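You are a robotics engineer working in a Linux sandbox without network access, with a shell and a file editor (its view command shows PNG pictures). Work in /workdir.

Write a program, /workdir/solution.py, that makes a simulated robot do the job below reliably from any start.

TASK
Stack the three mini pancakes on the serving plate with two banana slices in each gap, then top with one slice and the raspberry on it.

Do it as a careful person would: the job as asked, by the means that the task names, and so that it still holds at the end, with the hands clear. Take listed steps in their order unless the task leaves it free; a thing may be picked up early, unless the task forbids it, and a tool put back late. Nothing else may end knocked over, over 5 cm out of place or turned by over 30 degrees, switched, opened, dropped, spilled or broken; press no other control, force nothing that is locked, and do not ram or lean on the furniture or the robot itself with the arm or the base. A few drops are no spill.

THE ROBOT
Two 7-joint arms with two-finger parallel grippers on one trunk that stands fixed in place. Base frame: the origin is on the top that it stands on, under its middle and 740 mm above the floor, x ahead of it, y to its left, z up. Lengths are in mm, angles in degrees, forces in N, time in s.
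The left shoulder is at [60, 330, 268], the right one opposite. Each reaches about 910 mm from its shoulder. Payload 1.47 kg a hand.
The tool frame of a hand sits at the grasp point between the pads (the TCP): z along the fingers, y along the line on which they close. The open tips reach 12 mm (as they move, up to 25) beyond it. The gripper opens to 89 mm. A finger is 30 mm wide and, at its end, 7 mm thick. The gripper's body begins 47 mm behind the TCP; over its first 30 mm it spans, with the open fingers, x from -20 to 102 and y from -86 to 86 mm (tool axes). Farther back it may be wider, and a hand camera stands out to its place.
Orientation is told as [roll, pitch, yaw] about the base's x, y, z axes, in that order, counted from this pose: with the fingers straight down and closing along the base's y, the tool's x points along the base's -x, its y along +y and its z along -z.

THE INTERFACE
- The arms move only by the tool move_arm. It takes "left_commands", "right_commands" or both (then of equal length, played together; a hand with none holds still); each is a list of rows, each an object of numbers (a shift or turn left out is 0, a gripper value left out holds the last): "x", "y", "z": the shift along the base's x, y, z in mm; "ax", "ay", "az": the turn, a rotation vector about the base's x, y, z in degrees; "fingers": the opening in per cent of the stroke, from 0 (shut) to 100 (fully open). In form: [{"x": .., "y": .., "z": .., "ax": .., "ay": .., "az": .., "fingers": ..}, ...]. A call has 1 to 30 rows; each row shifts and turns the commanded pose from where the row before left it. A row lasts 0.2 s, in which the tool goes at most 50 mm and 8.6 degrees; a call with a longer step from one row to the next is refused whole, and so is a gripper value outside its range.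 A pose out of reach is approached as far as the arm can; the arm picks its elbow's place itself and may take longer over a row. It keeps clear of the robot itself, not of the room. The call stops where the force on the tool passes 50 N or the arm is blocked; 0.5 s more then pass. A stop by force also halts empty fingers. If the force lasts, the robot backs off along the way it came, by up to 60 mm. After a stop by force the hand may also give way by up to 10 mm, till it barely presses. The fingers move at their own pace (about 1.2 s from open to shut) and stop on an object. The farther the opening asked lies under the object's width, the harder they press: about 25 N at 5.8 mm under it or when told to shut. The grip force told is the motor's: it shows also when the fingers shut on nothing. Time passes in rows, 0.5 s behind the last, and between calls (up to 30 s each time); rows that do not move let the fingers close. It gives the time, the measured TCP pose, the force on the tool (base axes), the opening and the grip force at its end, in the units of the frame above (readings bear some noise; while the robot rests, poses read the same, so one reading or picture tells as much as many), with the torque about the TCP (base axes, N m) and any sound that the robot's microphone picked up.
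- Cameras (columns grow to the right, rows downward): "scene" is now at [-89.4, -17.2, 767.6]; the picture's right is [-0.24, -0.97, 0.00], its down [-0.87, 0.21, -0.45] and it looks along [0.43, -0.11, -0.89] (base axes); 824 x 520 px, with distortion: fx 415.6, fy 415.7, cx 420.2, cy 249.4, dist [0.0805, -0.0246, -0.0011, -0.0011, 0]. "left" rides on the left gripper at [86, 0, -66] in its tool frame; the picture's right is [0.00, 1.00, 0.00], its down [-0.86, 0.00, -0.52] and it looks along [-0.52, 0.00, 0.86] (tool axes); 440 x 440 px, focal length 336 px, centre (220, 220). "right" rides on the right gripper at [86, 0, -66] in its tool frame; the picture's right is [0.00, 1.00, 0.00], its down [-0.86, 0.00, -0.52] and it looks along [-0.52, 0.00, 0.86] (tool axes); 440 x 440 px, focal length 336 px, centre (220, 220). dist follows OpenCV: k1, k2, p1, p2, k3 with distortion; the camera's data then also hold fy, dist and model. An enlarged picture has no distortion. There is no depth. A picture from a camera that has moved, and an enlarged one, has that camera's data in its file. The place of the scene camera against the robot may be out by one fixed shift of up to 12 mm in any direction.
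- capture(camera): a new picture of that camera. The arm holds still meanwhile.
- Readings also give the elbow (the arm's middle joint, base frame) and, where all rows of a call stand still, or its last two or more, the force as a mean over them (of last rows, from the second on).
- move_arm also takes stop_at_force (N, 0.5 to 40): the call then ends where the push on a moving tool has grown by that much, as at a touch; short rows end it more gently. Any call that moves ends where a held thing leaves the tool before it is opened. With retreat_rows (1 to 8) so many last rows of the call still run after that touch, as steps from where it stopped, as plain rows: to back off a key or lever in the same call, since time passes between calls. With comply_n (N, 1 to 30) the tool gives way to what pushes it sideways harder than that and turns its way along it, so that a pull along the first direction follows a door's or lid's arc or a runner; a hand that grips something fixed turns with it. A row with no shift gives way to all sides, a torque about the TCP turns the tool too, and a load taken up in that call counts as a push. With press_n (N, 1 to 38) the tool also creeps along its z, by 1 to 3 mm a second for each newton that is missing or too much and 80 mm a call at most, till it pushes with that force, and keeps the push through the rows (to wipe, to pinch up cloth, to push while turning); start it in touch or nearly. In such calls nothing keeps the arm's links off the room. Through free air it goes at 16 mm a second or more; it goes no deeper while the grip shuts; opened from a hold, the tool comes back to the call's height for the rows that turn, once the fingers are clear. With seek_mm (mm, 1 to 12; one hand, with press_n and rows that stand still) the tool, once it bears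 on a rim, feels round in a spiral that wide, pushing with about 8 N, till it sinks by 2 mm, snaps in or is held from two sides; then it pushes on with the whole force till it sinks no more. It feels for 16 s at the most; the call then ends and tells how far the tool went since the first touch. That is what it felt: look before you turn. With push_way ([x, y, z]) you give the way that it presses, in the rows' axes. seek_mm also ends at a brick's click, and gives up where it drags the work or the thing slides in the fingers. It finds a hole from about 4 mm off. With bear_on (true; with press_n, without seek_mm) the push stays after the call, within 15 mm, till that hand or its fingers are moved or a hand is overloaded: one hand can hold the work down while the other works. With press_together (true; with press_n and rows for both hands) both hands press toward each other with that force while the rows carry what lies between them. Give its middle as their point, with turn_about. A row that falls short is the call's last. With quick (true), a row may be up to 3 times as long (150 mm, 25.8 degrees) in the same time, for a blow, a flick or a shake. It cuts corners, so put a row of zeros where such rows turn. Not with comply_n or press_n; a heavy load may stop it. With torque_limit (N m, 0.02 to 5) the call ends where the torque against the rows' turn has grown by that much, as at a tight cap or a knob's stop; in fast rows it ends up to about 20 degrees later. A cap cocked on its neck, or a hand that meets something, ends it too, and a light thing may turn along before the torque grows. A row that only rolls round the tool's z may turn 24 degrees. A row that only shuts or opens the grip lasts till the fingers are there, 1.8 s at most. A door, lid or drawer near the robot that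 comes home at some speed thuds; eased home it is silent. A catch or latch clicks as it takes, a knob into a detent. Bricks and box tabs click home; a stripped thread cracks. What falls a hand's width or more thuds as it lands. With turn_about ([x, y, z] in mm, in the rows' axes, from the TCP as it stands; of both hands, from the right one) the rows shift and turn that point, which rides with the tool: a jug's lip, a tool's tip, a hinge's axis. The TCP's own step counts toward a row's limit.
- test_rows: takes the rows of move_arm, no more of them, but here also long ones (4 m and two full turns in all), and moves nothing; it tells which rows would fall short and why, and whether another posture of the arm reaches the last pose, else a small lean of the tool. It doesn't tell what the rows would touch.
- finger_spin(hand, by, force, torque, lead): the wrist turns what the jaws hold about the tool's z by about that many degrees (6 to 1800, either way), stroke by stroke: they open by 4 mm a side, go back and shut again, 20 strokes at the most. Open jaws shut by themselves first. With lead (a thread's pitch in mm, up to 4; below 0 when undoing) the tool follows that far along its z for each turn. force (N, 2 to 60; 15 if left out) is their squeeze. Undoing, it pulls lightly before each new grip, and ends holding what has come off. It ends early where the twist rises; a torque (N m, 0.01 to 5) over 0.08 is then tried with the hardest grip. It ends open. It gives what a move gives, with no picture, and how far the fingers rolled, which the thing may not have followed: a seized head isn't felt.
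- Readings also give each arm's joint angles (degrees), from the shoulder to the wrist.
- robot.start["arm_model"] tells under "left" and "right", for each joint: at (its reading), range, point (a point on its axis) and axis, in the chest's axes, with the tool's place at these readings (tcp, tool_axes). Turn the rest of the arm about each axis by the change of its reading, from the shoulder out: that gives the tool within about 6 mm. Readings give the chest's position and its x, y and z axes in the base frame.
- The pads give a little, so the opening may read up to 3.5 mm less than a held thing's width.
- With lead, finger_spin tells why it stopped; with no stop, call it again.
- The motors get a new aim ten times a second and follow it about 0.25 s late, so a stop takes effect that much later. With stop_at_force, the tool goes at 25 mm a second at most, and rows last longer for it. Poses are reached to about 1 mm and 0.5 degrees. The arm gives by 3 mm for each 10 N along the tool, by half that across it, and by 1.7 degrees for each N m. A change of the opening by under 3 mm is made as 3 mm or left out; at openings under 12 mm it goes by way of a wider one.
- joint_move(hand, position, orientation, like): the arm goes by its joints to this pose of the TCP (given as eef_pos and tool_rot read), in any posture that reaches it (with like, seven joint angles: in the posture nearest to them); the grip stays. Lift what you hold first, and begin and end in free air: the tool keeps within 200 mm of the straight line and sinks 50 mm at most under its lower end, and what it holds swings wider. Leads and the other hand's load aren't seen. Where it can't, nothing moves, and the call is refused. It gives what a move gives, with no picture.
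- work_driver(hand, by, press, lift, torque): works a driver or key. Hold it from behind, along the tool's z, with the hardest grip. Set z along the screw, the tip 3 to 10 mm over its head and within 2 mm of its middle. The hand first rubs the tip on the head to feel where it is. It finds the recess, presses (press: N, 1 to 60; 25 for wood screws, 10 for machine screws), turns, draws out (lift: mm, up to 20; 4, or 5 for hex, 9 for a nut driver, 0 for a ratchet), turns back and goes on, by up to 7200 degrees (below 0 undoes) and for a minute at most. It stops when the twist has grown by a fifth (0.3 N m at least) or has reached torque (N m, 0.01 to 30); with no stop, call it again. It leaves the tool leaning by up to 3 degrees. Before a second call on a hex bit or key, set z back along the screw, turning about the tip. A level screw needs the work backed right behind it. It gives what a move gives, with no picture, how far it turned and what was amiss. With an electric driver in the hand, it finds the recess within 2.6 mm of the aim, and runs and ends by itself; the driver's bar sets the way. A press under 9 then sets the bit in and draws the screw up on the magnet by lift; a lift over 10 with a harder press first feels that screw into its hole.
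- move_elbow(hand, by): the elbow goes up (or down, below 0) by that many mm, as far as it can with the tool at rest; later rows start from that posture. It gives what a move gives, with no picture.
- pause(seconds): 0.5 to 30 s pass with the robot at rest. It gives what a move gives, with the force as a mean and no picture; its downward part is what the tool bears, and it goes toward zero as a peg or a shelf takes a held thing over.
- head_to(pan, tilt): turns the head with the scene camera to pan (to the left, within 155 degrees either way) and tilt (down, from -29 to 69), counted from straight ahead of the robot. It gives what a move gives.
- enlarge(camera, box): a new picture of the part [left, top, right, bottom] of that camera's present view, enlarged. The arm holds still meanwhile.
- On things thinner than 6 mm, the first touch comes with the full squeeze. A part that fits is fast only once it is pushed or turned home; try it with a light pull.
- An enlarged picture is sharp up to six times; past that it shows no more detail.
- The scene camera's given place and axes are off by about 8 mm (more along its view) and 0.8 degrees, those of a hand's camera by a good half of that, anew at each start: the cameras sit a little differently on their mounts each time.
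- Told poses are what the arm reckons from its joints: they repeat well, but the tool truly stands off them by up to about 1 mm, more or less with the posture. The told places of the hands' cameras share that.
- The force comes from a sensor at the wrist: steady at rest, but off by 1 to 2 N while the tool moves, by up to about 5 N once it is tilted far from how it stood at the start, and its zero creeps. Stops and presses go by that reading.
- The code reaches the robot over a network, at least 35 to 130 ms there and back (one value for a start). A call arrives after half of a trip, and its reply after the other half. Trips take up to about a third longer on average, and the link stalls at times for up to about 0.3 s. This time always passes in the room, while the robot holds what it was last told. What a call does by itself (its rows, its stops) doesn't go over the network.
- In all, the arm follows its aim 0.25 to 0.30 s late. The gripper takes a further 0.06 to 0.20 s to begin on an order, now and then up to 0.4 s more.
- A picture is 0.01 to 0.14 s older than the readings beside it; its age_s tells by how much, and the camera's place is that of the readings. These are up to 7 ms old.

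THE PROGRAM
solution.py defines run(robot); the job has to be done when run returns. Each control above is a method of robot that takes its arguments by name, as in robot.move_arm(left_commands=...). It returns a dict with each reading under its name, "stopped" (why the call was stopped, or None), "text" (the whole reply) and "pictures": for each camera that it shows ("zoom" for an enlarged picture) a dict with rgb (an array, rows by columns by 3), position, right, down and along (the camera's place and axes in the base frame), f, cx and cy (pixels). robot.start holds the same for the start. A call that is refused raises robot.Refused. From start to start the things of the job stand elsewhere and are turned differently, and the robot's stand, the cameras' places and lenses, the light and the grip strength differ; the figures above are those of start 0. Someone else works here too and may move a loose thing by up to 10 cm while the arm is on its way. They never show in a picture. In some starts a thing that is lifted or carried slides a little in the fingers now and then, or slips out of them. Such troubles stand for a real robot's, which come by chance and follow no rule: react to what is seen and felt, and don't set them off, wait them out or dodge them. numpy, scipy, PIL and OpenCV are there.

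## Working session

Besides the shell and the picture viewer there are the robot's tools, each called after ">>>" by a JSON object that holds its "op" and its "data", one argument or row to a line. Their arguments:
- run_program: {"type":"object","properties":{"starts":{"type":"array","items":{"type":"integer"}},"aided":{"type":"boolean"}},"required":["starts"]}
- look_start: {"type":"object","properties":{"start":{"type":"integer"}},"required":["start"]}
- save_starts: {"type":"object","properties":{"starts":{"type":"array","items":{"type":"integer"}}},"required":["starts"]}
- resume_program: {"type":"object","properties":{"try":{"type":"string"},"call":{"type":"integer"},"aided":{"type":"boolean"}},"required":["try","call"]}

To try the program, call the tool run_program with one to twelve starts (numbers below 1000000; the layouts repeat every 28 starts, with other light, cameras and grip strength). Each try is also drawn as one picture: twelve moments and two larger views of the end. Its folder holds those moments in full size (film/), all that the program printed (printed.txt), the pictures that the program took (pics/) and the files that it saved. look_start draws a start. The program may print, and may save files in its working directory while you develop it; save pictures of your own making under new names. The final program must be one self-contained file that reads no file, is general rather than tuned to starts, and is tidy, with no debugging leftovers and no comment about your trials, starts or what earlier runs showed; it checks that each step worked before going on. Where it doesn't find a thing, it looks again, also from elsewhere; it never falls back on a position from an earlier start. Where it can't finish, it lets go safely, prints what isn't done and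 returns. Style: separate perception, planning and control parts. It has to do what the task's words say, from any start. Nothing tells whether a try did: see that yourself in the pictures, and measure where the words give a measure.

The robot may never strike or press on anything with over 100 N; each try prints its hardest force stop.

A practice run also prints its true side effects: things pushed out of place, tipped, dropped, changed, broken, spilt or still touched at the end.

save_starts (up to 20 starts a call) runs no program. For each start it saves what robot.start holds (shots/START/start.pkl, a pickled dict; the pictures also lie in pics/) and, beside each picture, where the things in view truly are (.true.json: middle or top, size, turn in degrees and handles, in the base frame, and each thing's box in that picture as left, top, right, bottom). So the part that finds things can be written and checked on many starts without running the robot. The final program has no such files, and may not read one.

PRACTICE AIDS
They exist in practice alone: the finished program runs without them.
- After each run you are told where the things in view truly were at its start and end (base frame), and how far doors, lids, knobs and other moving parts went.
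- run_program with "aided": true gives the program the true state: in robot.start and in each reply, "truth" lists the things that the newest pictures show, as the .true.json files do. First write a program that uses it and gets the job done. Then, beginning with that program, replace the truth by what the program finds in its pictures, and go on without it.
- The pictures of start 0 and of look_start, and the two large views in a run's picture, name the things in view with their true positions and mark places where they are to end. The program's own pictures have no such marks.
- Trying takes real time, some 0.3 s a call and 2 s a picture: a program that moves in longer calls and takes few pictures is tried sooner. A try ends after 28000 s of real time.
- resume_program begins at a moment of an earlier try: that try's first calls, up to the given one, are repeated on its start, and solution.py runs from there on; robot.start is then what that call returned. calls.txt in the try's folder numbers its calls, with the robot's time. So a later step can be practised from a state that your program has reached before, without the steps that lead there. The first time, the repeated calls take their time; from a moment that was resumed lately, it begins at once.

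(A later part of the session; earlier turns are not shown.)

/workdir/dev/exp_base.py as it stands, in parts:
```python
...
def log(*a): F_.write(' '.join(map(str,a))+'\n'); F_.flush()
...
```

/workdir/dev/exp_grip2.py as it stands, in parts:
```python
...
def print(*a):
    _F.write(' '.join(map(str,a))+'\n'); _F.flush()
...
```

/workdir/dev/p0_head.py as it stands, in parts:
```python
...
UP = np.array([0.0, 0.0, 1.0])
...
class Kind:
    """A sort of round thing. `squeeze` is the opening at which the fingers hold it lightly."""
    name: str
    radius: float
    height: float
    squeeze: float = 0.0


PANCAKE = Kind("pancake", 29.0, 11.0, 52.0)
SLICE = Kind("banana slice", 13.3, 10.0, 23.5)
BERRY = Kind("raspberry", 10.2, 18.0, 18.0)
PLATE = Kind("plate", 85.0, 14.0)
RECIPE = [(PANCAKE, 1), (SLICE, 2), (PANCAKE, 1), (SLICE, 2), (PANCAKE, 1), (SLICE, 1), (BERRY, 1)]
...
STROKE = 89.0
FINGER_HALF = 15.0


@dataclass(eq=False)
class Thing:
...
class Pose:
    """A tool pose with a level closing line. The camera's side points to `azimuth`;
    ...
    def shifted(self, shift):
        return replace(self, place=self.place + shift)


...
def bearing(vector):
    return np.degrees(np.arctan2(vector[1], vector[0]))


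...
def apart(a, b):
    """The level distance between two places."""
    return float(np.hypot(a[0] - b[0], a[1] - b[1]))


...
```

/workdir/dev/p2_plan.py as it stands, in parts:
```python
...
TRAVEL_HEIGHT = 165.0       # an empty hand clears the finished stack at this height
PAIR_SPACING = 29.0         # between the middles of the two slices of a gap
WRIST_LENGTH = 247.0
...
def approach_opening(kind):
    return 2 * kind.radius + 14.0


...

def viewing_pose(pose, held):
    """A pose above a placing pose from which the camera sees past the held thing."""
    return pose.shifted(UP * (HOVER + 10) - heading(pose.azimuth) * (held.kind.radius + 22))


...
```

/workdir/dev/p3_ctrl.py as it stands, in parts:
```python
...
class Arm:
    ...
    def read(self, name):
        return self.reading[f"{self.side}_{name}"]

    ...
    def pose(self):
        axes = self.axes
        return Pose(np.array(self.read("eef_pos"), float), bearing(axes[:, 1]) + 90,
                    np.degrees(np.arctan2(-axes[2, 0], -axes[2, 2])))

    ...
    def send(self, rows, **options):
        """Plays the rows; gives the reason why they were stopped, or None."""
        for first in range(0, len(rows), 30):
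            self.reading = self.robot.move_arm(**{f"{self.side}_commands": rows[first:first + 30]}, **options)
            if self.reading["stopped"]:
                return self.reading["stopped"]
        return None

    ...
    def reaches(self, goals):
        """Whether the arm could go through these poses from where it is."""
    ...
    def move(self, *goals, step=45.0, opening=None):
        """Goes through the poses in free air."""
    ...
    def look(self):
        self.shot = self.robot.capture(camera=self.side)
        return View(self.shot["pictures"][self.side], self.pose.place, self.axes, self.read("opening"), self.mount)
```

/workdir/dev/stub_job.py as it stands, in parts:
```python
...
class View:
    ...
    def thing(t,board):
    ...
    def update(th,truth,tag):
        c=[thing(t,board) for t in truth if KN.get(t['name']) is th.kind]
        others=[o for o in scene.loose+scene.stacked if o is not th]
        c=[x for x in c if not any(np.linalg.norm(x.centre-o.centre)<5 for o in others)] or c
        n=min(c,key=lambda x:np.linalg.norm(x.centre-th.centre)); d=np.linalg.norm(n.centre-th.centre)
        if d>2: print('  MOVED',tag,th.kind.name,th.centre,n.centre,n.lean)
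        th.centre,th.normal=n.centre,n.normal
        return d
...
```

```bash
cd /workdir; cat dev/p3_ctrl.py; cat dev/stub_job.py; cat dev/exp_grip6.py; cat dev/sheet.py
```

```text
# ======================================================================================
# Control
# ======================================================================================

GRIP_FORCE = (1.8, 4.5)     # firm enough to carry, well under what dents soft food
TOUCH_FORCE = 2.5
TOOL_AT_ZERO = np.diag([-1.0, 1.0, -1.0])


class Setback(Exception):
    """A step didn't work out; the job looks again and goes on."""


class Arm:
    """One arm with its gripper and its camera."""

    def __init__(self, robot, side):
        self.robot, self.side = robot, side
        model = robot.start["arm_model"][side]
        self.base = np.array(model["point"][0][:2], float)
        self.roll_sign = np.sign(model["axis"][-1][2])
        self.outward = np.sign(self.base[1])
        self.reading = robot.start
        self.mount = Mount()

    def read(self, name):
        return self.reading[f"{self.side}_{name}"]

    @property
    def axes(self):
        return Rotation.from_euler("xyz", self.read("tool_rot"), degrees=True).as_matrix() @ TOOL_AT_ZERO

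    @property
    def pose(self):
        axes = self.axes
        return Pose(np.array(self.read("eef_pos"), float), bearing(axes[:, 1]) + 90,
                    np.degrees(np.arctan2(-axes[2, 0], -axes[2, 2])))

    @property
    def twist(self):
        """The hand's turn against the arm, on the side to which the last joint is wound."""
        wound = self.roll_sign * self.read("joint angles")[-1]
        return wound + wrap(self.pose.azimuth - bearing(self.pose.place[:2] - self.base) - wound)

    @property
    def rest(self):
        return Pose(np.append(self.base, 260.0) + heading(50 * self.outward) * 310, 50 * self.outward)

    def rows(self, poses):
        rows, place, axes = [], self.pose.place, self.axes
        for pose in poses:
            turn = np.degrees(Rotation.from_matrix(pose.axes @ axes.T).as_rotvec())
            rows.append(dict(zip(("x", "y", "z", "ax", "ay", "az"), map(float, (*(pose.place - place), *turn)))))
            place, axes = pose.place, pose.axes
        return rows

    def send(self, rows, **options):
        """Plays the rows; gives the reason why they were stopped, or None."""
        for first in range(0, len(rows), 30):
            self.reading = self.robot.move_arm(**{f"{self.side}_commands": rows[first:first + 30]}, **options)
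            if self.reading["stopped"]:
                return self.reading["stopped"]
        return None

    def path(self, goals, step):
        poses, start, twist = [], self.pose, self.twist
        for goal in goals:
            poses += route(self.base, start, goal, twist, step)
            start, twist = goal, wrap(goal.azimuth - bearing(goal.place[:2] - self.base))
        return poses

    def reaches(self, goals):
        """Whether the arm could go through these poses from where it is."""
        poses, start, twist = [], self.pose, self.twist
        for goal in goals:
            leg = route(self.base, start, goal, twist, 50.0)
            poses += leg[::-1][::int(np.ceil(len(leg) / 5))][::-1]
            start, twist = goal, wrap(goal.azimuth - bearing(goal.place[:2] - self.base))
        if len(poses) > 30:
            poses = poses[::-1][::2][::-1]
        reply = self.robot.test_rows(**{f"{self.side}_commands": self.rows(poses)})
        return "fall short" not in reply["text"]

    def move(self, *goals, step=45.0, opening=None):
        """Goes through the poses in free air."""
        rows = self.rows(self.path(goals, step))
        if opening is not None:
            rows[0]["fingers"] = 100.0 * min(opening / STROKE, 1.0)
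        stopped = self.send(rows)
        miss = np.linalg.norm(self.pose.place - goals[-1].place)
        if stopped or miss > 6.0:
            raise Setback(f"the {self.side} arm didn't arrive ({stopped or f'{miss:.0f} mm short'})")

    def settle(self, goal):
        """Goes to a pose nearby, and corrects what is left."""
        for _ in range(3):
            self.move(goal, step=15.0)
            if np.linalg.norm(self.pose.place - goal.place) < 0.6:
                break

    def lower(self, goal):
        """Goes slowly to the pose, as far as it can without pressing; gives the way left."""
        self.send(self.rows(self.path([goal], 2.0)), stop_at_force=TOUCH_FORCE)
        return float(np.linalg.norm(self.pose.place - goal.place))

    def set_opening(self, opening):
        rows = [{"fingers": 100.0 * float(np.clip(opening / STROKE, 0.0, 1.0))}, {}, {}]
        for _ in range(2):
            if not self.send(rows):
                break

    def grip(self, kind):
        """Closes on a thing by feel; tells whether it is held."""
        opening = kind.squeeze + 3.2
        for _ in range(4):
            self.set_opening(opening)
            if self.read("finger_force") >= GRIP_FORCE[0]:
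                return True
            opening -= 3.2
        return False

    def holds(self):
        return self.read("finger_force") > 0.7

    def look(self):
        self.shot = self.robot.capture(camera=self.side)
        return View(self.shot["pictures"][self.side], self.pose.place, self.axes, self.read("opening"), self.mount)

import pickle
class Mount: pass
LOG=[]
CUR={}
class View:
    def __init__(s,pic,place,axes,opening,mount):
        LOG.append(dict(pic=pic,place=place,axes=axes,opening=opening,truth=CUR['arm'].shot['truth'],side=CUR['arm'].side,tag=CUR['tag'],item=CUR.get('item')))
KN={'mini pancake':PANCAKE,'banana slice':SLICE,'raspberry':BERRY,'serving plate':PLATE}
_F=open('log.txt','w')
def print(*a):
    _F.write(' '.join(map(str,a))+'\n'); _F.flush()
def run(robot):
    try: job(robot)
    finally: pickle.dump(LOG,open('log.pkl','wb'))
def job(robot):
    arms=[Arm(robot,s) for s in('left','right')]
    def look(arm,tag,item=None):
        CUR.update(arm=arm,tag=tag,item=None if item is None else (item.kind.name,item.centre.copy(),item.normal.copy())); arm.look(); return arm.shot['truth']
    def thing(t,board):
        th=Thing(KN[t['name']],np.array(t['centre'],float))
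        if t['tilt']>8 and th.kind is not BERRY:
            a=min(t['tilt'],180-t['tilt'])
            l=board.local(th.centre); o=np.abs(l)-BOARD_HALF; k=np.argmax(o)
            d=heading(board.turn+90*k)*np.sign(l[k]); th.normal=d*np.sin(np.radians(a))+UP*np.cos(np.radians(a))
            if a<8: th.normal=UP.copy()
        if th.lean==0 and th.kind is not PLATE: th.centre[2]=max(t['foot_top_z'][0],0)+th.kind.height/2
        if th.kind is BERRY and t['tilt']>20: th.centre[2]=t['centre'][2]+0.5
        return th
    seen=[]
    for arm in arms:
        p=arm.pose
        arm.move(p.shifted([min(330-p.place[0],0),0,max(300-p.place[2],0)]))
        for y in (160,480):
            arm.move(Pose(np.array([330.,y*arm.outward,320]),0,-15))
            seen+=look(arm,'survey')
        arm.move(arm.rest)
    b=[t for t in seen if t['name']=='plating board'][0]; board=Board(np.array(b['centre'][:2]),b['yaw']+90)
    U={(t['name'],*t['centre']):t for t in seen if t['name'] in KN}
    T=[thing(t,board) for t in U.values()]
    scene=Scene(board,[t for t in T if t.kind is PLATE][0],[t for t in T if t.kind is not PLATE])
    print(len(scene.loose))
    def update(th,truth,tag):
        c=[thing(t,board) for t in truth if KN.get(t['name']) is th.kind]
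        others=[o for o in scene.loose+scene.stacked if o is not th]
        c=[x for x in c if not any(np.linalg.norm(x.centre-o.centre)<5 for o in others)] or c
        n=min(c,key=lambda x:np.linalg.norm(x.centre-th.centre)); d=np.linalg.norm(n.centre-th.centre)
        if d>2: print('  MOVED',tag,th.kind.name,th.centre,n.centre,n.lean)
        th.centre,th.normal=n.centre,n.normal
        return d
    fruit=np.mean([t.centre for t in scene.loose if t.kind is SLICE],0)
    pd=bearing(scene.plate.centre[:2]-min((a.base for a in arms),key=lambda b:apart(b,fruit)))
    active=None
    for attempt in range(16):
        target=next_target(scene,pd)
        if target is None: break
        th=min((t for t in scene.loose if t.kind is target.kind),key=lambda t:apart(t.centre,target.centre))
        stage=th.lean>0
        if stage: target=free_spot(scene,th,[a.base for a in arms])
        import time; t0=time.process_time()
        opts=transfers(scene,arms,th,target)
        print(attempt,th.kind.name,th.centre,round(th.lean),'->',target.centre.round(1),len(opts),round(time.process_time()-t0,2))
        tr=None
        for o in opts[:12]:
            if active is not None and active is not o.arm:
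                active.move(active.rest); active=None
            held=in_hand(th,o.pick)
            if o.arm.reaches([o.pick.shifted(UP*100),o.pick,o.pick.shifted(UP*40),viewing_pose(o.place,held),o.place]): tr=o; break
            print('   unreachable',o.arm.side,o.pick,o.place)
        if tr is None: print('NO PLAN'); return
        arm=active=tr.arm
        print('  ',arm.side,round(tr.cost,1),'pick',round(tr.pick.azimuth),tr.pick.tilt,'place',round(tr.place.azimuth),round(tr.place.tilt))
        try:
            hi=tr.pick.shifted(UP*100)
            arm.move(arm.pose.shifted(UP*max(TRAVEL_HEIGHT-arm.pose.place[2],0)),hi.shifted(UP*max(TRAVEL_HEIGHT-hi.place[2],0)),hi,opening=approach_opening(th.kind))
            if update(th,look(arm,'high',th),'high')>5: continue
            if stage:
                arm.move(replace(hi.shifted(UP*-20),azimuth=bearing(hi.place[:2]-arm.base),tilt=10)); look(arm,'side',th); arm.move(hi)
            pick=grasp_pose(th,tr.pick.azimuth,tr.pick.tilt)
            arm.move(pick.shifted(UP*HOVER))
            if update(th,look(arm,'low',th),'low')>5: continue
            arm.settle(pick.shifted(UP*(th.top+6-th.bottom)))
            left=arm.lower(pick)
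            print('   lowered',round(left,1),(arm.pose.place-pick.place).round(1),arm.read('force'),arm.reading['stopped'],arm.read('joint angles'))
            if update(th,look(arm,'down',th),'down')>5: arm.move(hi); continue
            ok=arm.grip(th.kind); held=in_hand(th,arm.pose)
            print('   grip',ok,arm.read('opening'),arm.read('finger_force'),arm.read('force'))
            arm.move(pick.shifted(UP*40),step=15)
            def inh(tag):
                tr_=look(arm,tag,carried(held,arm.pose)); e=carried(held,arm.pose)
                c=min((t for t in tr_ if KN.get(t['name']) is th.kind),key=lambda t:np.linalg.norm(t['centre']-e.centre))
                print('   ',tag,(arm.axes.T@(c['centre']-e.centre)).round(1),'tilt',c['tilt'],'exp',round(e.lean),'ff',arm.read('finger_force'),arm.read('opening'))
            inh('lift')
            place=setting_pose(held,target,tr.place.azimuth,tr.place.tilt)
            arm.move(viewing_pose(place,held),step=30)
            inh('over')
            update(scene.plate,arm.shot['truth'],'plate')
            arm.move(place.shifted(UP*(HOVER+10)),place.shifted(UP*14),step=20)
            arm.settle(place.shifted(UP*14))
            left=arm.lower(place)
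            print('   set',round(left,1),(arm.pose.place-place.place).round(1),arm.read('force'),arm.reading['stopped'],arm.read('joint angles'))
            arm.set_opening(2*th.kind.radius+8)
            arm.move(place.shifted(UP*(HOVER+10)),viewing_pose(place,held),step=20)
            th.centre,th.normal=target.centre.copy(),UP.copy()
            tru=look(arm,'after',th)
            update(th,tru,'after'); print('   err',(th.centre-target.centre).round(1),th.lean)
            if not stage and np.linalg.norm(th.centre-target.centre)<8:
                scene.loose.remove(th)
                L=scene.layers
                if L and len(L[-1])<RECIPE[len(L)-1][1]: L[-1].append(th)
                else: L.append([th])
        except Setback as e:
            print('  SETBACK',e,arm.pose.place,arm.read('finger_force'),arm.reading['text'][-300:])
            arm.set_opening(approach_opening(th.kind))
            arm.move(arm.pose.shifted(UP*60))
            th.centre=arm.pose.place*[1,1,0]+UP*20
            update(th,look(arm,'lost',th),'lost')
    active.move(active.pose.shifted(UP*60)); look(active,'final'); active.move(active.rest)
def run(robot):
    for arm,K,p,wide,i in items(robot,turns=(-45,45),all_turns=True):
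        thr=float(rng.choice([0.25,0.45,0.65])); w=27.0 if K is SLICE else 21.4; out=[]; ev=False
        for n in range(9):
            if n: arm.send([F(w+4.5)])
            t0=arm.reading['time_s']
            s=arm.send([F(w)]); dt=arm.reading['time_s']-t0
            fs=[arm.read('finger_force')]; os_=[arm.read('opening')]
            for k in range(2):
                arm.send([{}]); fs.append(arm.read('finger_force')); os_.append(arm.read('opening'))
            e=bool(s) or max(fs)>3 or max(abs(o-w) for o in os_)>1.5
            out.append(f"{np.mean(fs):.2f}"+('L' if dt>1.55 else '')+(f"EV{fs}{os_}" if e else ''))
            if np.mean(fs)>=thr and not e: break
            w-=0.4
        p=arm.pose; seq=[]
        near=lambda:min((t for t in robot.capture(camera='right')['truth'] if KN.get(t['name']) is K),key=lambda u:apart(u['centre'],arm.pose.place))
        t0=near(); c0=arm.axes.T@(t0['centre']-arm.pose.place)
        for g in (p.shifted(UP*22),Pose(p.place+UP*22+heading(p.azimuth)*40,p.azimuth+(30 if i%2 else -30)),p.shifted(UP*22),Pose(p.place+UP*22+heading(p.azimuth)*40,p.azimuth+(30 if i%2 else -30)),p.shifted(UP*22),p.shifted(UP*4)):
            for _ in range(3):
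                s=arm.send(arm.rows(arm.path([g],15))); seq.append(f"{arm.read('finger_force')}{'S' if s else ''}")
                if not s: break
        t=near(); d=arm.axes.T@(t['centre']-arm.pose.place)-c0
        log(K.name[:3],thr,round(w,1),*out,'|',*seq,'|',d.round().astype(int).tolist(),t['tilt'])
        arm.send(arm.rows([p.shifted(UP*min(max(d[2],0.5),4))]))
import pickle,sys,numpy as np,cv2
def sheet(ims,cols,size,out,labels=None):
    ims=[cv2.resize(np.ascontiguousarray(i),(size,size),interpolation=cv2.INTER_AREA) for i in ims]
    if labels:
        for i,l in zip(ims,labels): cv2.putText(i,str(l),(3,12),0,0.42,(0,255,255),1,cv2.LINE_AA)
    while len(ims)%cols: ims.append(np.zeros_like(ims[0]))
    cv2.imwrite(out,np.vstack([np.hstack(ims[k:k+cols]) for k in range(0,len(ims),cols)])[...,::-1])
if __name__=='__main__':
    L=pickle.load(open(sys.argv[1],'rb')); idx=eval(sys.argv[2])
    sheet([L[i]['pic']['rgb'] for i in idx],int(sys.argv[3]),int(sys.argv[4]),'view/a.png',[f"{i} {L[i]['tag']}" for i in idx])
```

```bash
cd /workdir; python3 -c "
import pickle
for s in (0,1):
    L=pickle.load(open(f'runs/006_start{s}/log.pkl','rb')); print(len(L),[(i,l['tag']) for i,l in enumerate(L)])
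print(L[5]['truth'])
"; python3 dev/sheet.py runs/006_start0/log.pkl "range(0,30)" 6 300
```

```text
66 [(0, 'survey'), (1, 'survey'), (2, 'survey'), (3, 'survey'), (4, 'high'), (5, 'low'), (6, 'down'), (7, 'lift'), (8, 'over'), (9, 'after'), (10, 'high'), (11, 'low'), (12, 'down'), (13, 'lift'), (14, 'over'), (15, 'after'), (16, 'high'), (17, 'low'), (18, 'down'), (19, 'lift'), (20, 'over'), (21, 'after'), (22, 'high'), (23, 'low'), (24, 'down'), (25, 'lift'), (26, 'over'), (27, 'after'), (28, 'high'), (29, 'low'), (30, 'down'), (31, 'lift'), (32, 'over'), (33, 'after'), (34, 'high'), (35, 'low'), (36, 'down'), (37, 'lift'), (38, 'over'), (39, 'after'), (40, 'high'), (41, 'side'), (42, 'low'), (43, 'down'), (44, 'lift'), (45, 'over'), (46, 'after'), (47, 'high'), (48, 'low'), (49, 'down'), (50, 'lift'), (51, 'over'), (52, 'after'), (53, 'high'), (54, 'low'), (55, 'down'), (56, 'lift'), (57, 'over'), (58, 'after'), (59, 'high'), (60, 'low'), (61, 'down'), (62, 'lift'), (63, 'over'), (64, 'after'), (65, 'final')]
68 [(0, 'survey'), (1, 'survey'), (2, 'survey'), (3, 'survey'), (4, 'high'), (5, 'low'), (6, 'down'), (7, 'lift'), (8, 'over'), (9, 'after'), (10, 'high'), (11, 'low'), (12, 'down'), (13, 'lost'), (14, 'high'), (15, 'low'), (16, 'down'), (17, 'lift'), (18, 'over'), (19, 'after'), (20, 'high'), (21, 'low'), (22, 'down'), (23, 'lift'), (24, 'lost'), (25, 'high'), (26, 'low'), (27, 'down'), (28, 'lift'), (29, 'over'), (30, 'after'), (31, 'high'), (32, 'low'), (33, 'down'), (34, 'lift'), (35, 'over'), (36, 'after'), (37, 'high'), (38, 'low'), (39, 'down'), (40, 'lift'), (41, 'over'), (42, 'after'), (43, 'high'), (44, 'low'), (45, 'down'), (46, 'lift'), (47, 'over'), (48, 'after'), (49, 'high'), (50, 'low'), (51, 'down'), (52, 'lift'), (53, 'over'), (54, 'after'), (55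, 'high'), (56, 'low'), (57, 'down'), (58, 'lift'), (59, 'over'), (60, 'after'), (61, 'high'), (62, 'low'), (63, 'down'), (64, 'lift'), (65, 'over'), (66, 'after'), (67, 'final')]
[{'name': 'mini pancake', 'centre': [234.0, 175.0, 20.0], 'size': [58.0, 58.0, 11.0], 'yaw': 112.0, 'tilt': 0, 'foot_top_z': [14.0, 25.0]}, {'name': 'mini pancake', 'centre': [372.0, 206.0, 20.0], 'size': [58.0, 58.0, 11.0], 'yaw': -24.0, 'tilt': 0, 'foot_top_z': [14.0, 25.0]}, {'name': 'mini pancake', 'centre': [243.0, 281.0, 20.0], 'size': [58.0, 58.0, 11.0], 'yaw': 20.0, 'tilt': 0, 'foot_top_z': [14.0, 25.0]}, {'name': 'banana slice', 'centre': [406.0, -539.0, 19.0], 'size': [27.0, 26.0, 10.0], 'yaw': 63.0, 'tilt': 0, 'foot_top_z': [14.0, 24.0]}, {'name': 'banana slice', 'centre': [434.0, -454.0, 19.0], 'size': [27.0, 26.0, 10.0], 'yaw': 31.0, 'tilt': 0, 'foot_top_z': [14.0, 24.0]}, {'name': 'banana slice', 'centre': [291.0, -519.0, 19.0], 'size': [27.0, 26.0, 10.0], 'yaw': -134.0, 'tilt': 0, 'foot_top_z': [14.0, 24.0]}, {'name': 'banana slice', 'centre': [306.0, -439.0, 19.0], 'size': [27.0, 26.0, 10.0], 'yaw': -61.0, 'tilt': 0, 'foot_top_z': [14.0, 24.0]}, {'name': 'banana slice', 'centre': [374.0, -415.0, 19.0], 'size': [27.0, 26.0, 10.0], 'yaw': 45.0, 'tilt': 0, 'foot_top_z': [14.0, 24.0]}, {'name': 'raspberry', 'centre': [402.0, -338.0, 23.0], 'size': [21.0, 20.0, 18.0], 'yaw': -113.0, 'tilt': 0, 'foot_top_z': [14.0, 32.0]}, {'name': 'serving plate', 'centre': [359.0, -129.0, 21.0], 'size': [170.0, 170.0, 14.0], 'yaw': 7.0, 'tilt': 0, 'foot_top_z': [14.0, 28.0]}, {'name': 'plating board', 'centre': [329.0, -117.0, 7.0], 'size': [860.0, 240.0, 14.0], 'yaw': -88.0, 'tilt': 0, 'foot_top_z': [0.0, 14.0]}, {'name': 'recipe card', 'centre': [574.0, -119.0, 133.0], 'size': [420.0, 193.0, 265.0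], 'yaw': -90.0, 'tilt': 0, 'foot_top_z': [0.0, 265.0]}]
```

View /workdir/view/a.png

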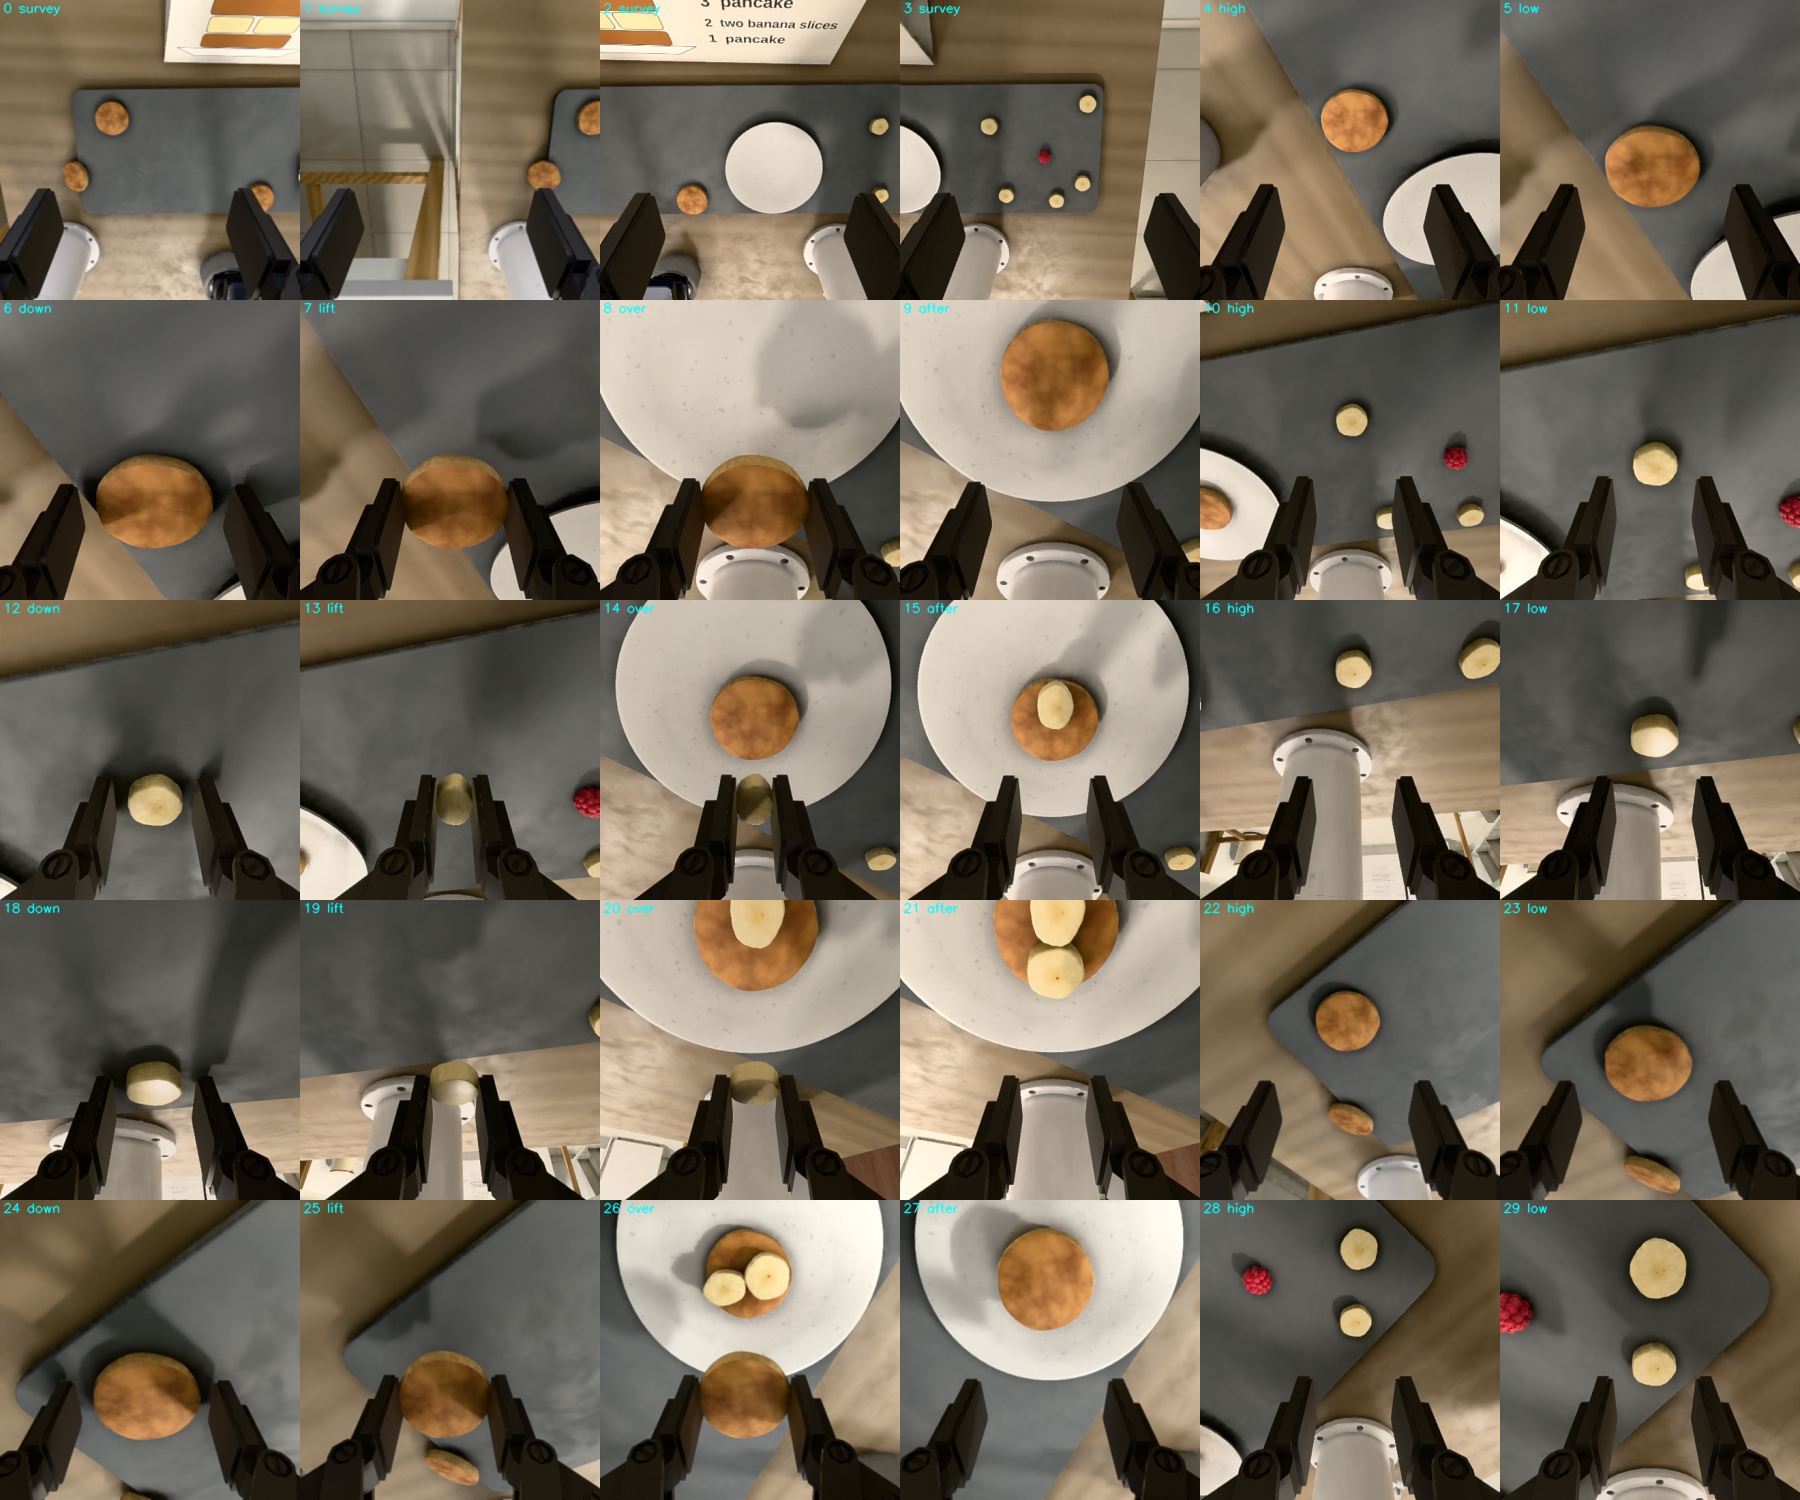

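```bash
cd /workdir; python3 - <<'E'
import re
s=open('dev/p0_head.py').read()
s=s.replace('''    """A sort of round thing. `squeeze` is the opening at which the fingers hold it lightly."""
    name: str
    radius: float
    height: float
    squeeze: float = 0.0


PANCAKE = Kind("pancake", 29.0, 11.0, 52.0)
SLICE = Kind("banana slice", 13.3, 10.0, 23.5)
BERRY = Kind("raspberry", 10.2, 18.0, 18.0)
''','''    """A sort of round thing."""
    name: str
    radius: float
    height: float

    @property
    def width(self):
        return 2 * self.radius


PANCAKE = Kind("pancake", 29.0, 11.0)
SLICE = Kind("banana slice", 13.3, 10.0)
BERRY = Kind("raspberry", 10.2, 18.0)
''')
s=s.replace('''FINGER_HALF = 15.0
''','''FINGER_HALF = 15.0
CAMERA_PLACE = np.array([86.0, 0.0, -66.0])     # in the tool frame
CLEAR_RAY = np.array([-0.36, 0.0, 0.933])       # the middle of what the camera sees past the fingers
''')
open('dev/p0_head.py','w').write(s)
s=open('dev/p2_plan.py').read()
s=s.replace('kind.squeeze','kind.width').replace('PAIR_SPACING = 29.0','PAIR_SPACING = 30.0')
s=s.replace('''def viewing_pose(''','''def aimed_pose(point, azimuth, tilt, distance):
    """The pose from which the hand's camera has a clear sight of the point, from that far."""
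    axes = Pose(point, azimuth, tilt).axes
    return Pose(point - axes @ (CAMERA_PLACE + CLEAR_RAY * distance), azimuth, tilt)


def viewing_pose(''')
open('dev/p2_plan.py','w').write(s)
s=open('dev/p3_ctrl.py').read()
a=s.index('    def grip('); b=s.index('    def look(')
s=s[:a]+'''    def feel(self, opening):
        """Closes to that opening; gives the mean grip force, or 0 if the fingers didn't stay there."""
        forces = []
        for row in ({"fingers": 100.0 * opening / STROKE}, {}, {}):
            stopped = self.send([row])
            forces.append(self.read("finger_force"))
            if stopped or forces[-1] > 3.0 or abs(self.read("opening") - opening) > 1.5:
                self.trace.append(('EV',forces,self.read("opening"),stopped))
                return 0.0
        self.trace.append(round(float(np.mean(forces)),2))
        return float(np.mean(forces))

    def grip(self, kind):
        """Closes a little farther each time, till the thing is just felt; tells whether it was."""
        step, force = GRIPS[kind]
        self.trace = []
        for index, opening in enumerate(kind.width + 0.7 - step * np.arange(10)):
            if index:
                self.send([{"fingers": 100.0 * (opening + 4.5) / STROKE}])
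            if self.feel(opening) >= force:
                return True
        return False

'''+s[b:]
s=s.replace("GRIP_FORCE = (1.8, 4.5)     # firm enough to carry, well under what dents soft food","GRIPS = {PANCAKE: (0.8, 0.6), SLICE: (0.4, 0.3), BERRY: (0.4, 0.3)}   # closing step, force that holds")
open('dev/p3_ctrl.py','w').write(s)

s=open('dev/stub_job.py').read()
s=s.replace('''        for y in (160,480):
            arm.move(Pose(np.array([330.,y*arm.outward,320]),0,-15))''','''        for y in (60,250,440):
            arm.move(Pose(np.array([320.,y*arm.outward,320]),0,-15))''')
s=s.replace('''    print(len(scene.loose))
''','''    print(len(scene.loose))
    for arm in arms:
        c=scene.plate.centre+UP*7; b=bearing(c[:2]-arm.base)
        for tw,ti,d in ((0,-15,330),(-80,-5,250),(-30,15,250),(0,-15,190),(80,-5,250),(40,0,190)):
            g=aimed_pose(c,b+tw,ti,d)
            if not arm.reaches([g]): print('calib unreachable',arm.side,tw,ti,d); continue
            try: arm.move(g)
            except Setback as e: print('calib',e)
            look(arm,'calib',scene.plate)
        arm.move(arm.rest)
    def views(arm,th,tag,specs):
        b=bearing(th.centre[:2]-arm.base); tru=None
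        for tw,ti,d in specs:
            g=aimed_pose(th.centre,b+tw,ti,d)
            if not arm.reaches([g]): print('   view unreachable',tag,arm.side,tw,ti,d,round(apart(th.centre,arm.base))); continue
            arm.move(g); tru=look(arm,tag,th)
        return tru
''')
s=s.replace('''            arm.move(arm.pose.shifted(UP*max(TRAVEL_HEIGHT-arm.pose.place[2],0)),hi.shifted(UP*max(TRAVEL_HEIGHT-hi.place[2],0)),hi,opening=approach_opening(th.kind))
''','''            arm.move(arm.pose.shifted(UP*max(TRAVEL_HEIGHT-arm.pose.place[2],0)),hi.shifted(UP*max(TRAVEL_HEIGHT-hi.place[2],0)),opening=89)
            if stage: views(arm,th,'side',((0,-15,220),(-60,5,180),(60,5,180)))
            arm.move(hi,opening=approach_opening(th.kind))
''')
s=s.replace('''            if stage:
                arm.move(replace(hi.shifted(UP*-20),azimuth=bearing(hi.place[:2]-arm.base),tilt=10)); look(arm,'side',th); arm.move(hi)
''','')
s=s.replace("print('   grip',ok,","print('   grip',ok,arm.trace,")
s=s.replace('''            update(th,tru,'after');''','''            if not stage:
                arm.move(arm.pose.shifted(UP*30),opening=89)
                views(arm,th,'inspect',((0,-15,190),(55 if attempt%2 else -55,15,170)))
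            update(th,tru,'after');''')
s=s.replace("for attempt in range(16)","for attempt in range(20)")
open('dev/stub_job.py','w').write(s)
E
cat dev/p0_head.py dev/p2_plan.py dev/p3_ctrl.py dev/stub_job.py > solution.py; python3 -c "import solution"; rm -f log.txt
```

```text
(no output)
```

>>> {"op": "run_program", "data": {
  "starts": [2,5,9,18],
  "aided": true
}}

```text
start 2: the program ran to its end; ended at 576 s after 533 calls; force stops 0; side effects: none; picture: runs/019_start2/film.png
truly, at the start (base frame, mm): mini pancake middle [219.0, 58.0, 20.0], turned 151.0 degrees; mini pancake middle [317.0, 180.0, 20.0], turned -120.0 degrees; mini pancake middle [257.0, 313.0, 20.0], turned 81.0 degrees; banana slice middle [212.0, -362.0, 19.0], turned 116.0 degrees; banana slice middle [370.0, -341.0, 19.0], turned 175.0 degrees; banana slice middle [363.0, -499.0, 19.0], turned 58.0 degrees; banana slice middle [284.0, -538.0, 12.0], turned -28.0 degrees; banana slice middle [220.0, -462.0, 19.0], turned -65.0 degrees; raspberry middle [271.0, -484.0, 23.0], turned 77.0 degrees; serving plate middle [312.0, -171.0, 21.0], turned 11.0 degrees; recipe card middle [528.0, -95.0, 133.0], turned -91.0 degrees; plating board middle [286.0, -98.0, 7.0], turned -90.0 degrees
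truly, at the end (base frame, mm): mini pancake middle [313.0, -171.0, 25.0], turned 116.0 degrees; mini pancake middle [313.0, -169.0, 45.0], turned -153.0 degrees; mini pancake middle [314.0, -168.0, 66.0], turned 23.0 degrees; banana slice middle [299.0, -178.0, 35.0], turned 160.0 degrees; banana slice middle [326.0, -163.0, 35.0], turned -106.0 degrees; banana slice middle [314.0, -167.0, 77.0], turned 87.0 degrees; banana slice middle [325.0, -160.0, 56.0], turned 6.0 degrees; raspberry middle [315.0, -166.0, 91.0], turned 145.0 degrees; serving plate middle [312.0, -171.0, 21.0], turned 11.0 degrees

start 5: the program ran to its end; ended at 520 s after 484 calls; force stops 0; side effects: none; picture: runs/019_start5/film.png
truly, at the start (base frame, mm): mini pancake middle [253.0, 210.0, 20.0], turned 52.0 degrees; mini pancake middle [422.0, 151.0, 20.0], turned 168.0 degrees; mini pancake middle [341.0, 298.0, 16.0], turned 106.0 degrees; banana slice middle [241.0, -10.0, 19.0], turned 110.0 degrees; banana slice middle [233.0, -537.0, 19.0], turned 34.0 degrees; banana slice middle [233.0, -474.0, 19.0], turned -30.0 degrees; banana slice middle [421.0, -454.0, 19.0], turned 99.0 degrees; banana slice middle [355.0, -553.0, 19.0], turned -148.0 degrees; raspberry middle [381.0, -442.0, 23.0], turned -177.0 degrees; serving plate middle [349.0, -164.0, 21.0], turned 64.0 degrees; recipe card middle [581.0, -105.0, 133.0], turned -90.0 degrees; plating board middle [328.0, -142.0, 7.0], turned -91.0 degrees
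truly, at the end (base frame, mm): mini pancake middle [350.0, -163.0, 45.0], turned 24.0 degrees; mini pancake middle [349.0, -164.0, 25.0], turned 164.0 degrees; mini pancake middle [351.0, -163.0, 66.0], turned 71.0 degrees; banana slice middle [363.0, -156.0, 35.0], turned 80.0 degrees; banana slice middle [364.0, -156.0, 56.0], turned 68.0 degrees; banana slice middle [351.0, -164.0, 77.0], turned -81.0 degrees; raspberry middle [351.0, -164.0, 91.0], turned -128.0 degrees; serving plate middle [349.0, -164.0, 21.0], turned 64.0 degrees

start 9: the program ran to its end; ended at 483 s after 419 calls; force stops 0; side effects: none; picture: runs/019_start9/film.png
truly, at the start (base frame, mm): mini pancake middle [195.0, 23.0, 20.0], turned 119.0 degrees; mini pancake middle [222.0, 291.0, 20.0], turned 105.0 degrees; mini pancake middle [367.0, 176.0, 20.0], turned -96.0 degrees; banana slice middle [262.0, -439.0, 19.0], turned 80.0 degrees; banana slice middle [293.0, -391.0, 19.0], turned 85.0 degrees; banana slice middle [196.0, -459.0, 19.0], turned 125.0 degrees; banana slice middle [337.0, -424.0, 19.0], turned 1.0 degrees; banana slice middle [329.0, -338.0, 19.0], turned 43.0 degrees; raspberry middle [248.0, -535.0, 8.0], turned 28.0 degrees; serving plate middle [248.0, -140.0, 21.0], turned -90.0 degrees; recipe card middle [522.0, -56.0, 133.0], turned -89.0 degrees; plating board middle [274.0, -80.0, 7.0], turned -90.0 degrees
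truly, at the end (base frame, mm): mini pancake middle [248.0, -140.0, 25.0], turned 118.0 degrees; mini pancake middle [251.0, -139.0, 66.0], turned 51.0 degrees; mini pancake middle [250.0, -139.0, 45.0], turned -107.0 degrees; banana slice middle [241.0, -150.0, 56.0], turned 138.0 degrees; banana slice middle [239.0, -150.0, 35.0], turned 145.0 degrees; banana slice middle [251.0, -139.0, 77.0], turned -146.0 degrees; raspberry middle [248.0, -138.0, 90.0], turned 165.0 degrees; serving plate middle [248.0, -140.0, 21.0], turned -90.0 degrees

start 18: the program ran to its end; ended at 379 s after 365 calls; force stops 0; side effects: none; picture: runs/019_start18/film.png
truly, at the start (base frame, mm): mini pancake middle [190.0, 23.0, 20.0], turned 82.0 degrees; mini pancake middle [221.0, 118.0, 20.0], turned 20.0 degrees; banana slice middle [272.0, -518.0, 19.0], turned -163.0 degrees; banana slice middle [223.0, -478.0, 19.0], turned -152.0 degrees; banana slice middle [255.0, -325.0, 19.0], turned 174.0 degrees; banana slice middle [328.0, -543.0, 13.0], turned 2.0 degrees; banana slice middle [318.0, -354.0, 19.0], turned 48.0 degrees; raspberry middle [318.0, -430.0, 23.0], turned 124.0 degrees; serving plate middle [245.0, -160.0, 21.0], turned -90.0 degrees; recipe card middle [517.0, -126.0, 133.0], turned -90.0 degrees; plating board middle [270.0, -100.0, 7.0], turned -90.0 degrees
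truly, at the end (base frame, mm): mini pancake middle [246.0, -160.0, 25.0], turned 79.0 degrees; mini pancake middle [247.0, -160.0, 45.0], turned 28.0 degrees; banana slice middle [237.0, -170.0, 56.0], turned -93.0 degrees; banana slice middle [260.0, -151.0, 56.0], turned -66.0 degrees; banana slice middle [257.0, -151.0, 35.0], turned -144.0 degrees; banana slice middle [328.0, -543.0, 13.0], turned 2.0 degrees; banana slice middle [235.0, -171.0, 35.0], turned 95.0 degrees; raspberry middle [318.0, -430.0, 23.0], turned 124.0 degrees; serving plate middle [245.0, -160.0, 21.0], turned -90.0 degrees; plating board middle [270.0, -100.0, 7.0], turned -90.0 degrees; recipe card middle [517.0, -126.0, 133.0], turned -90.0 degrees
```

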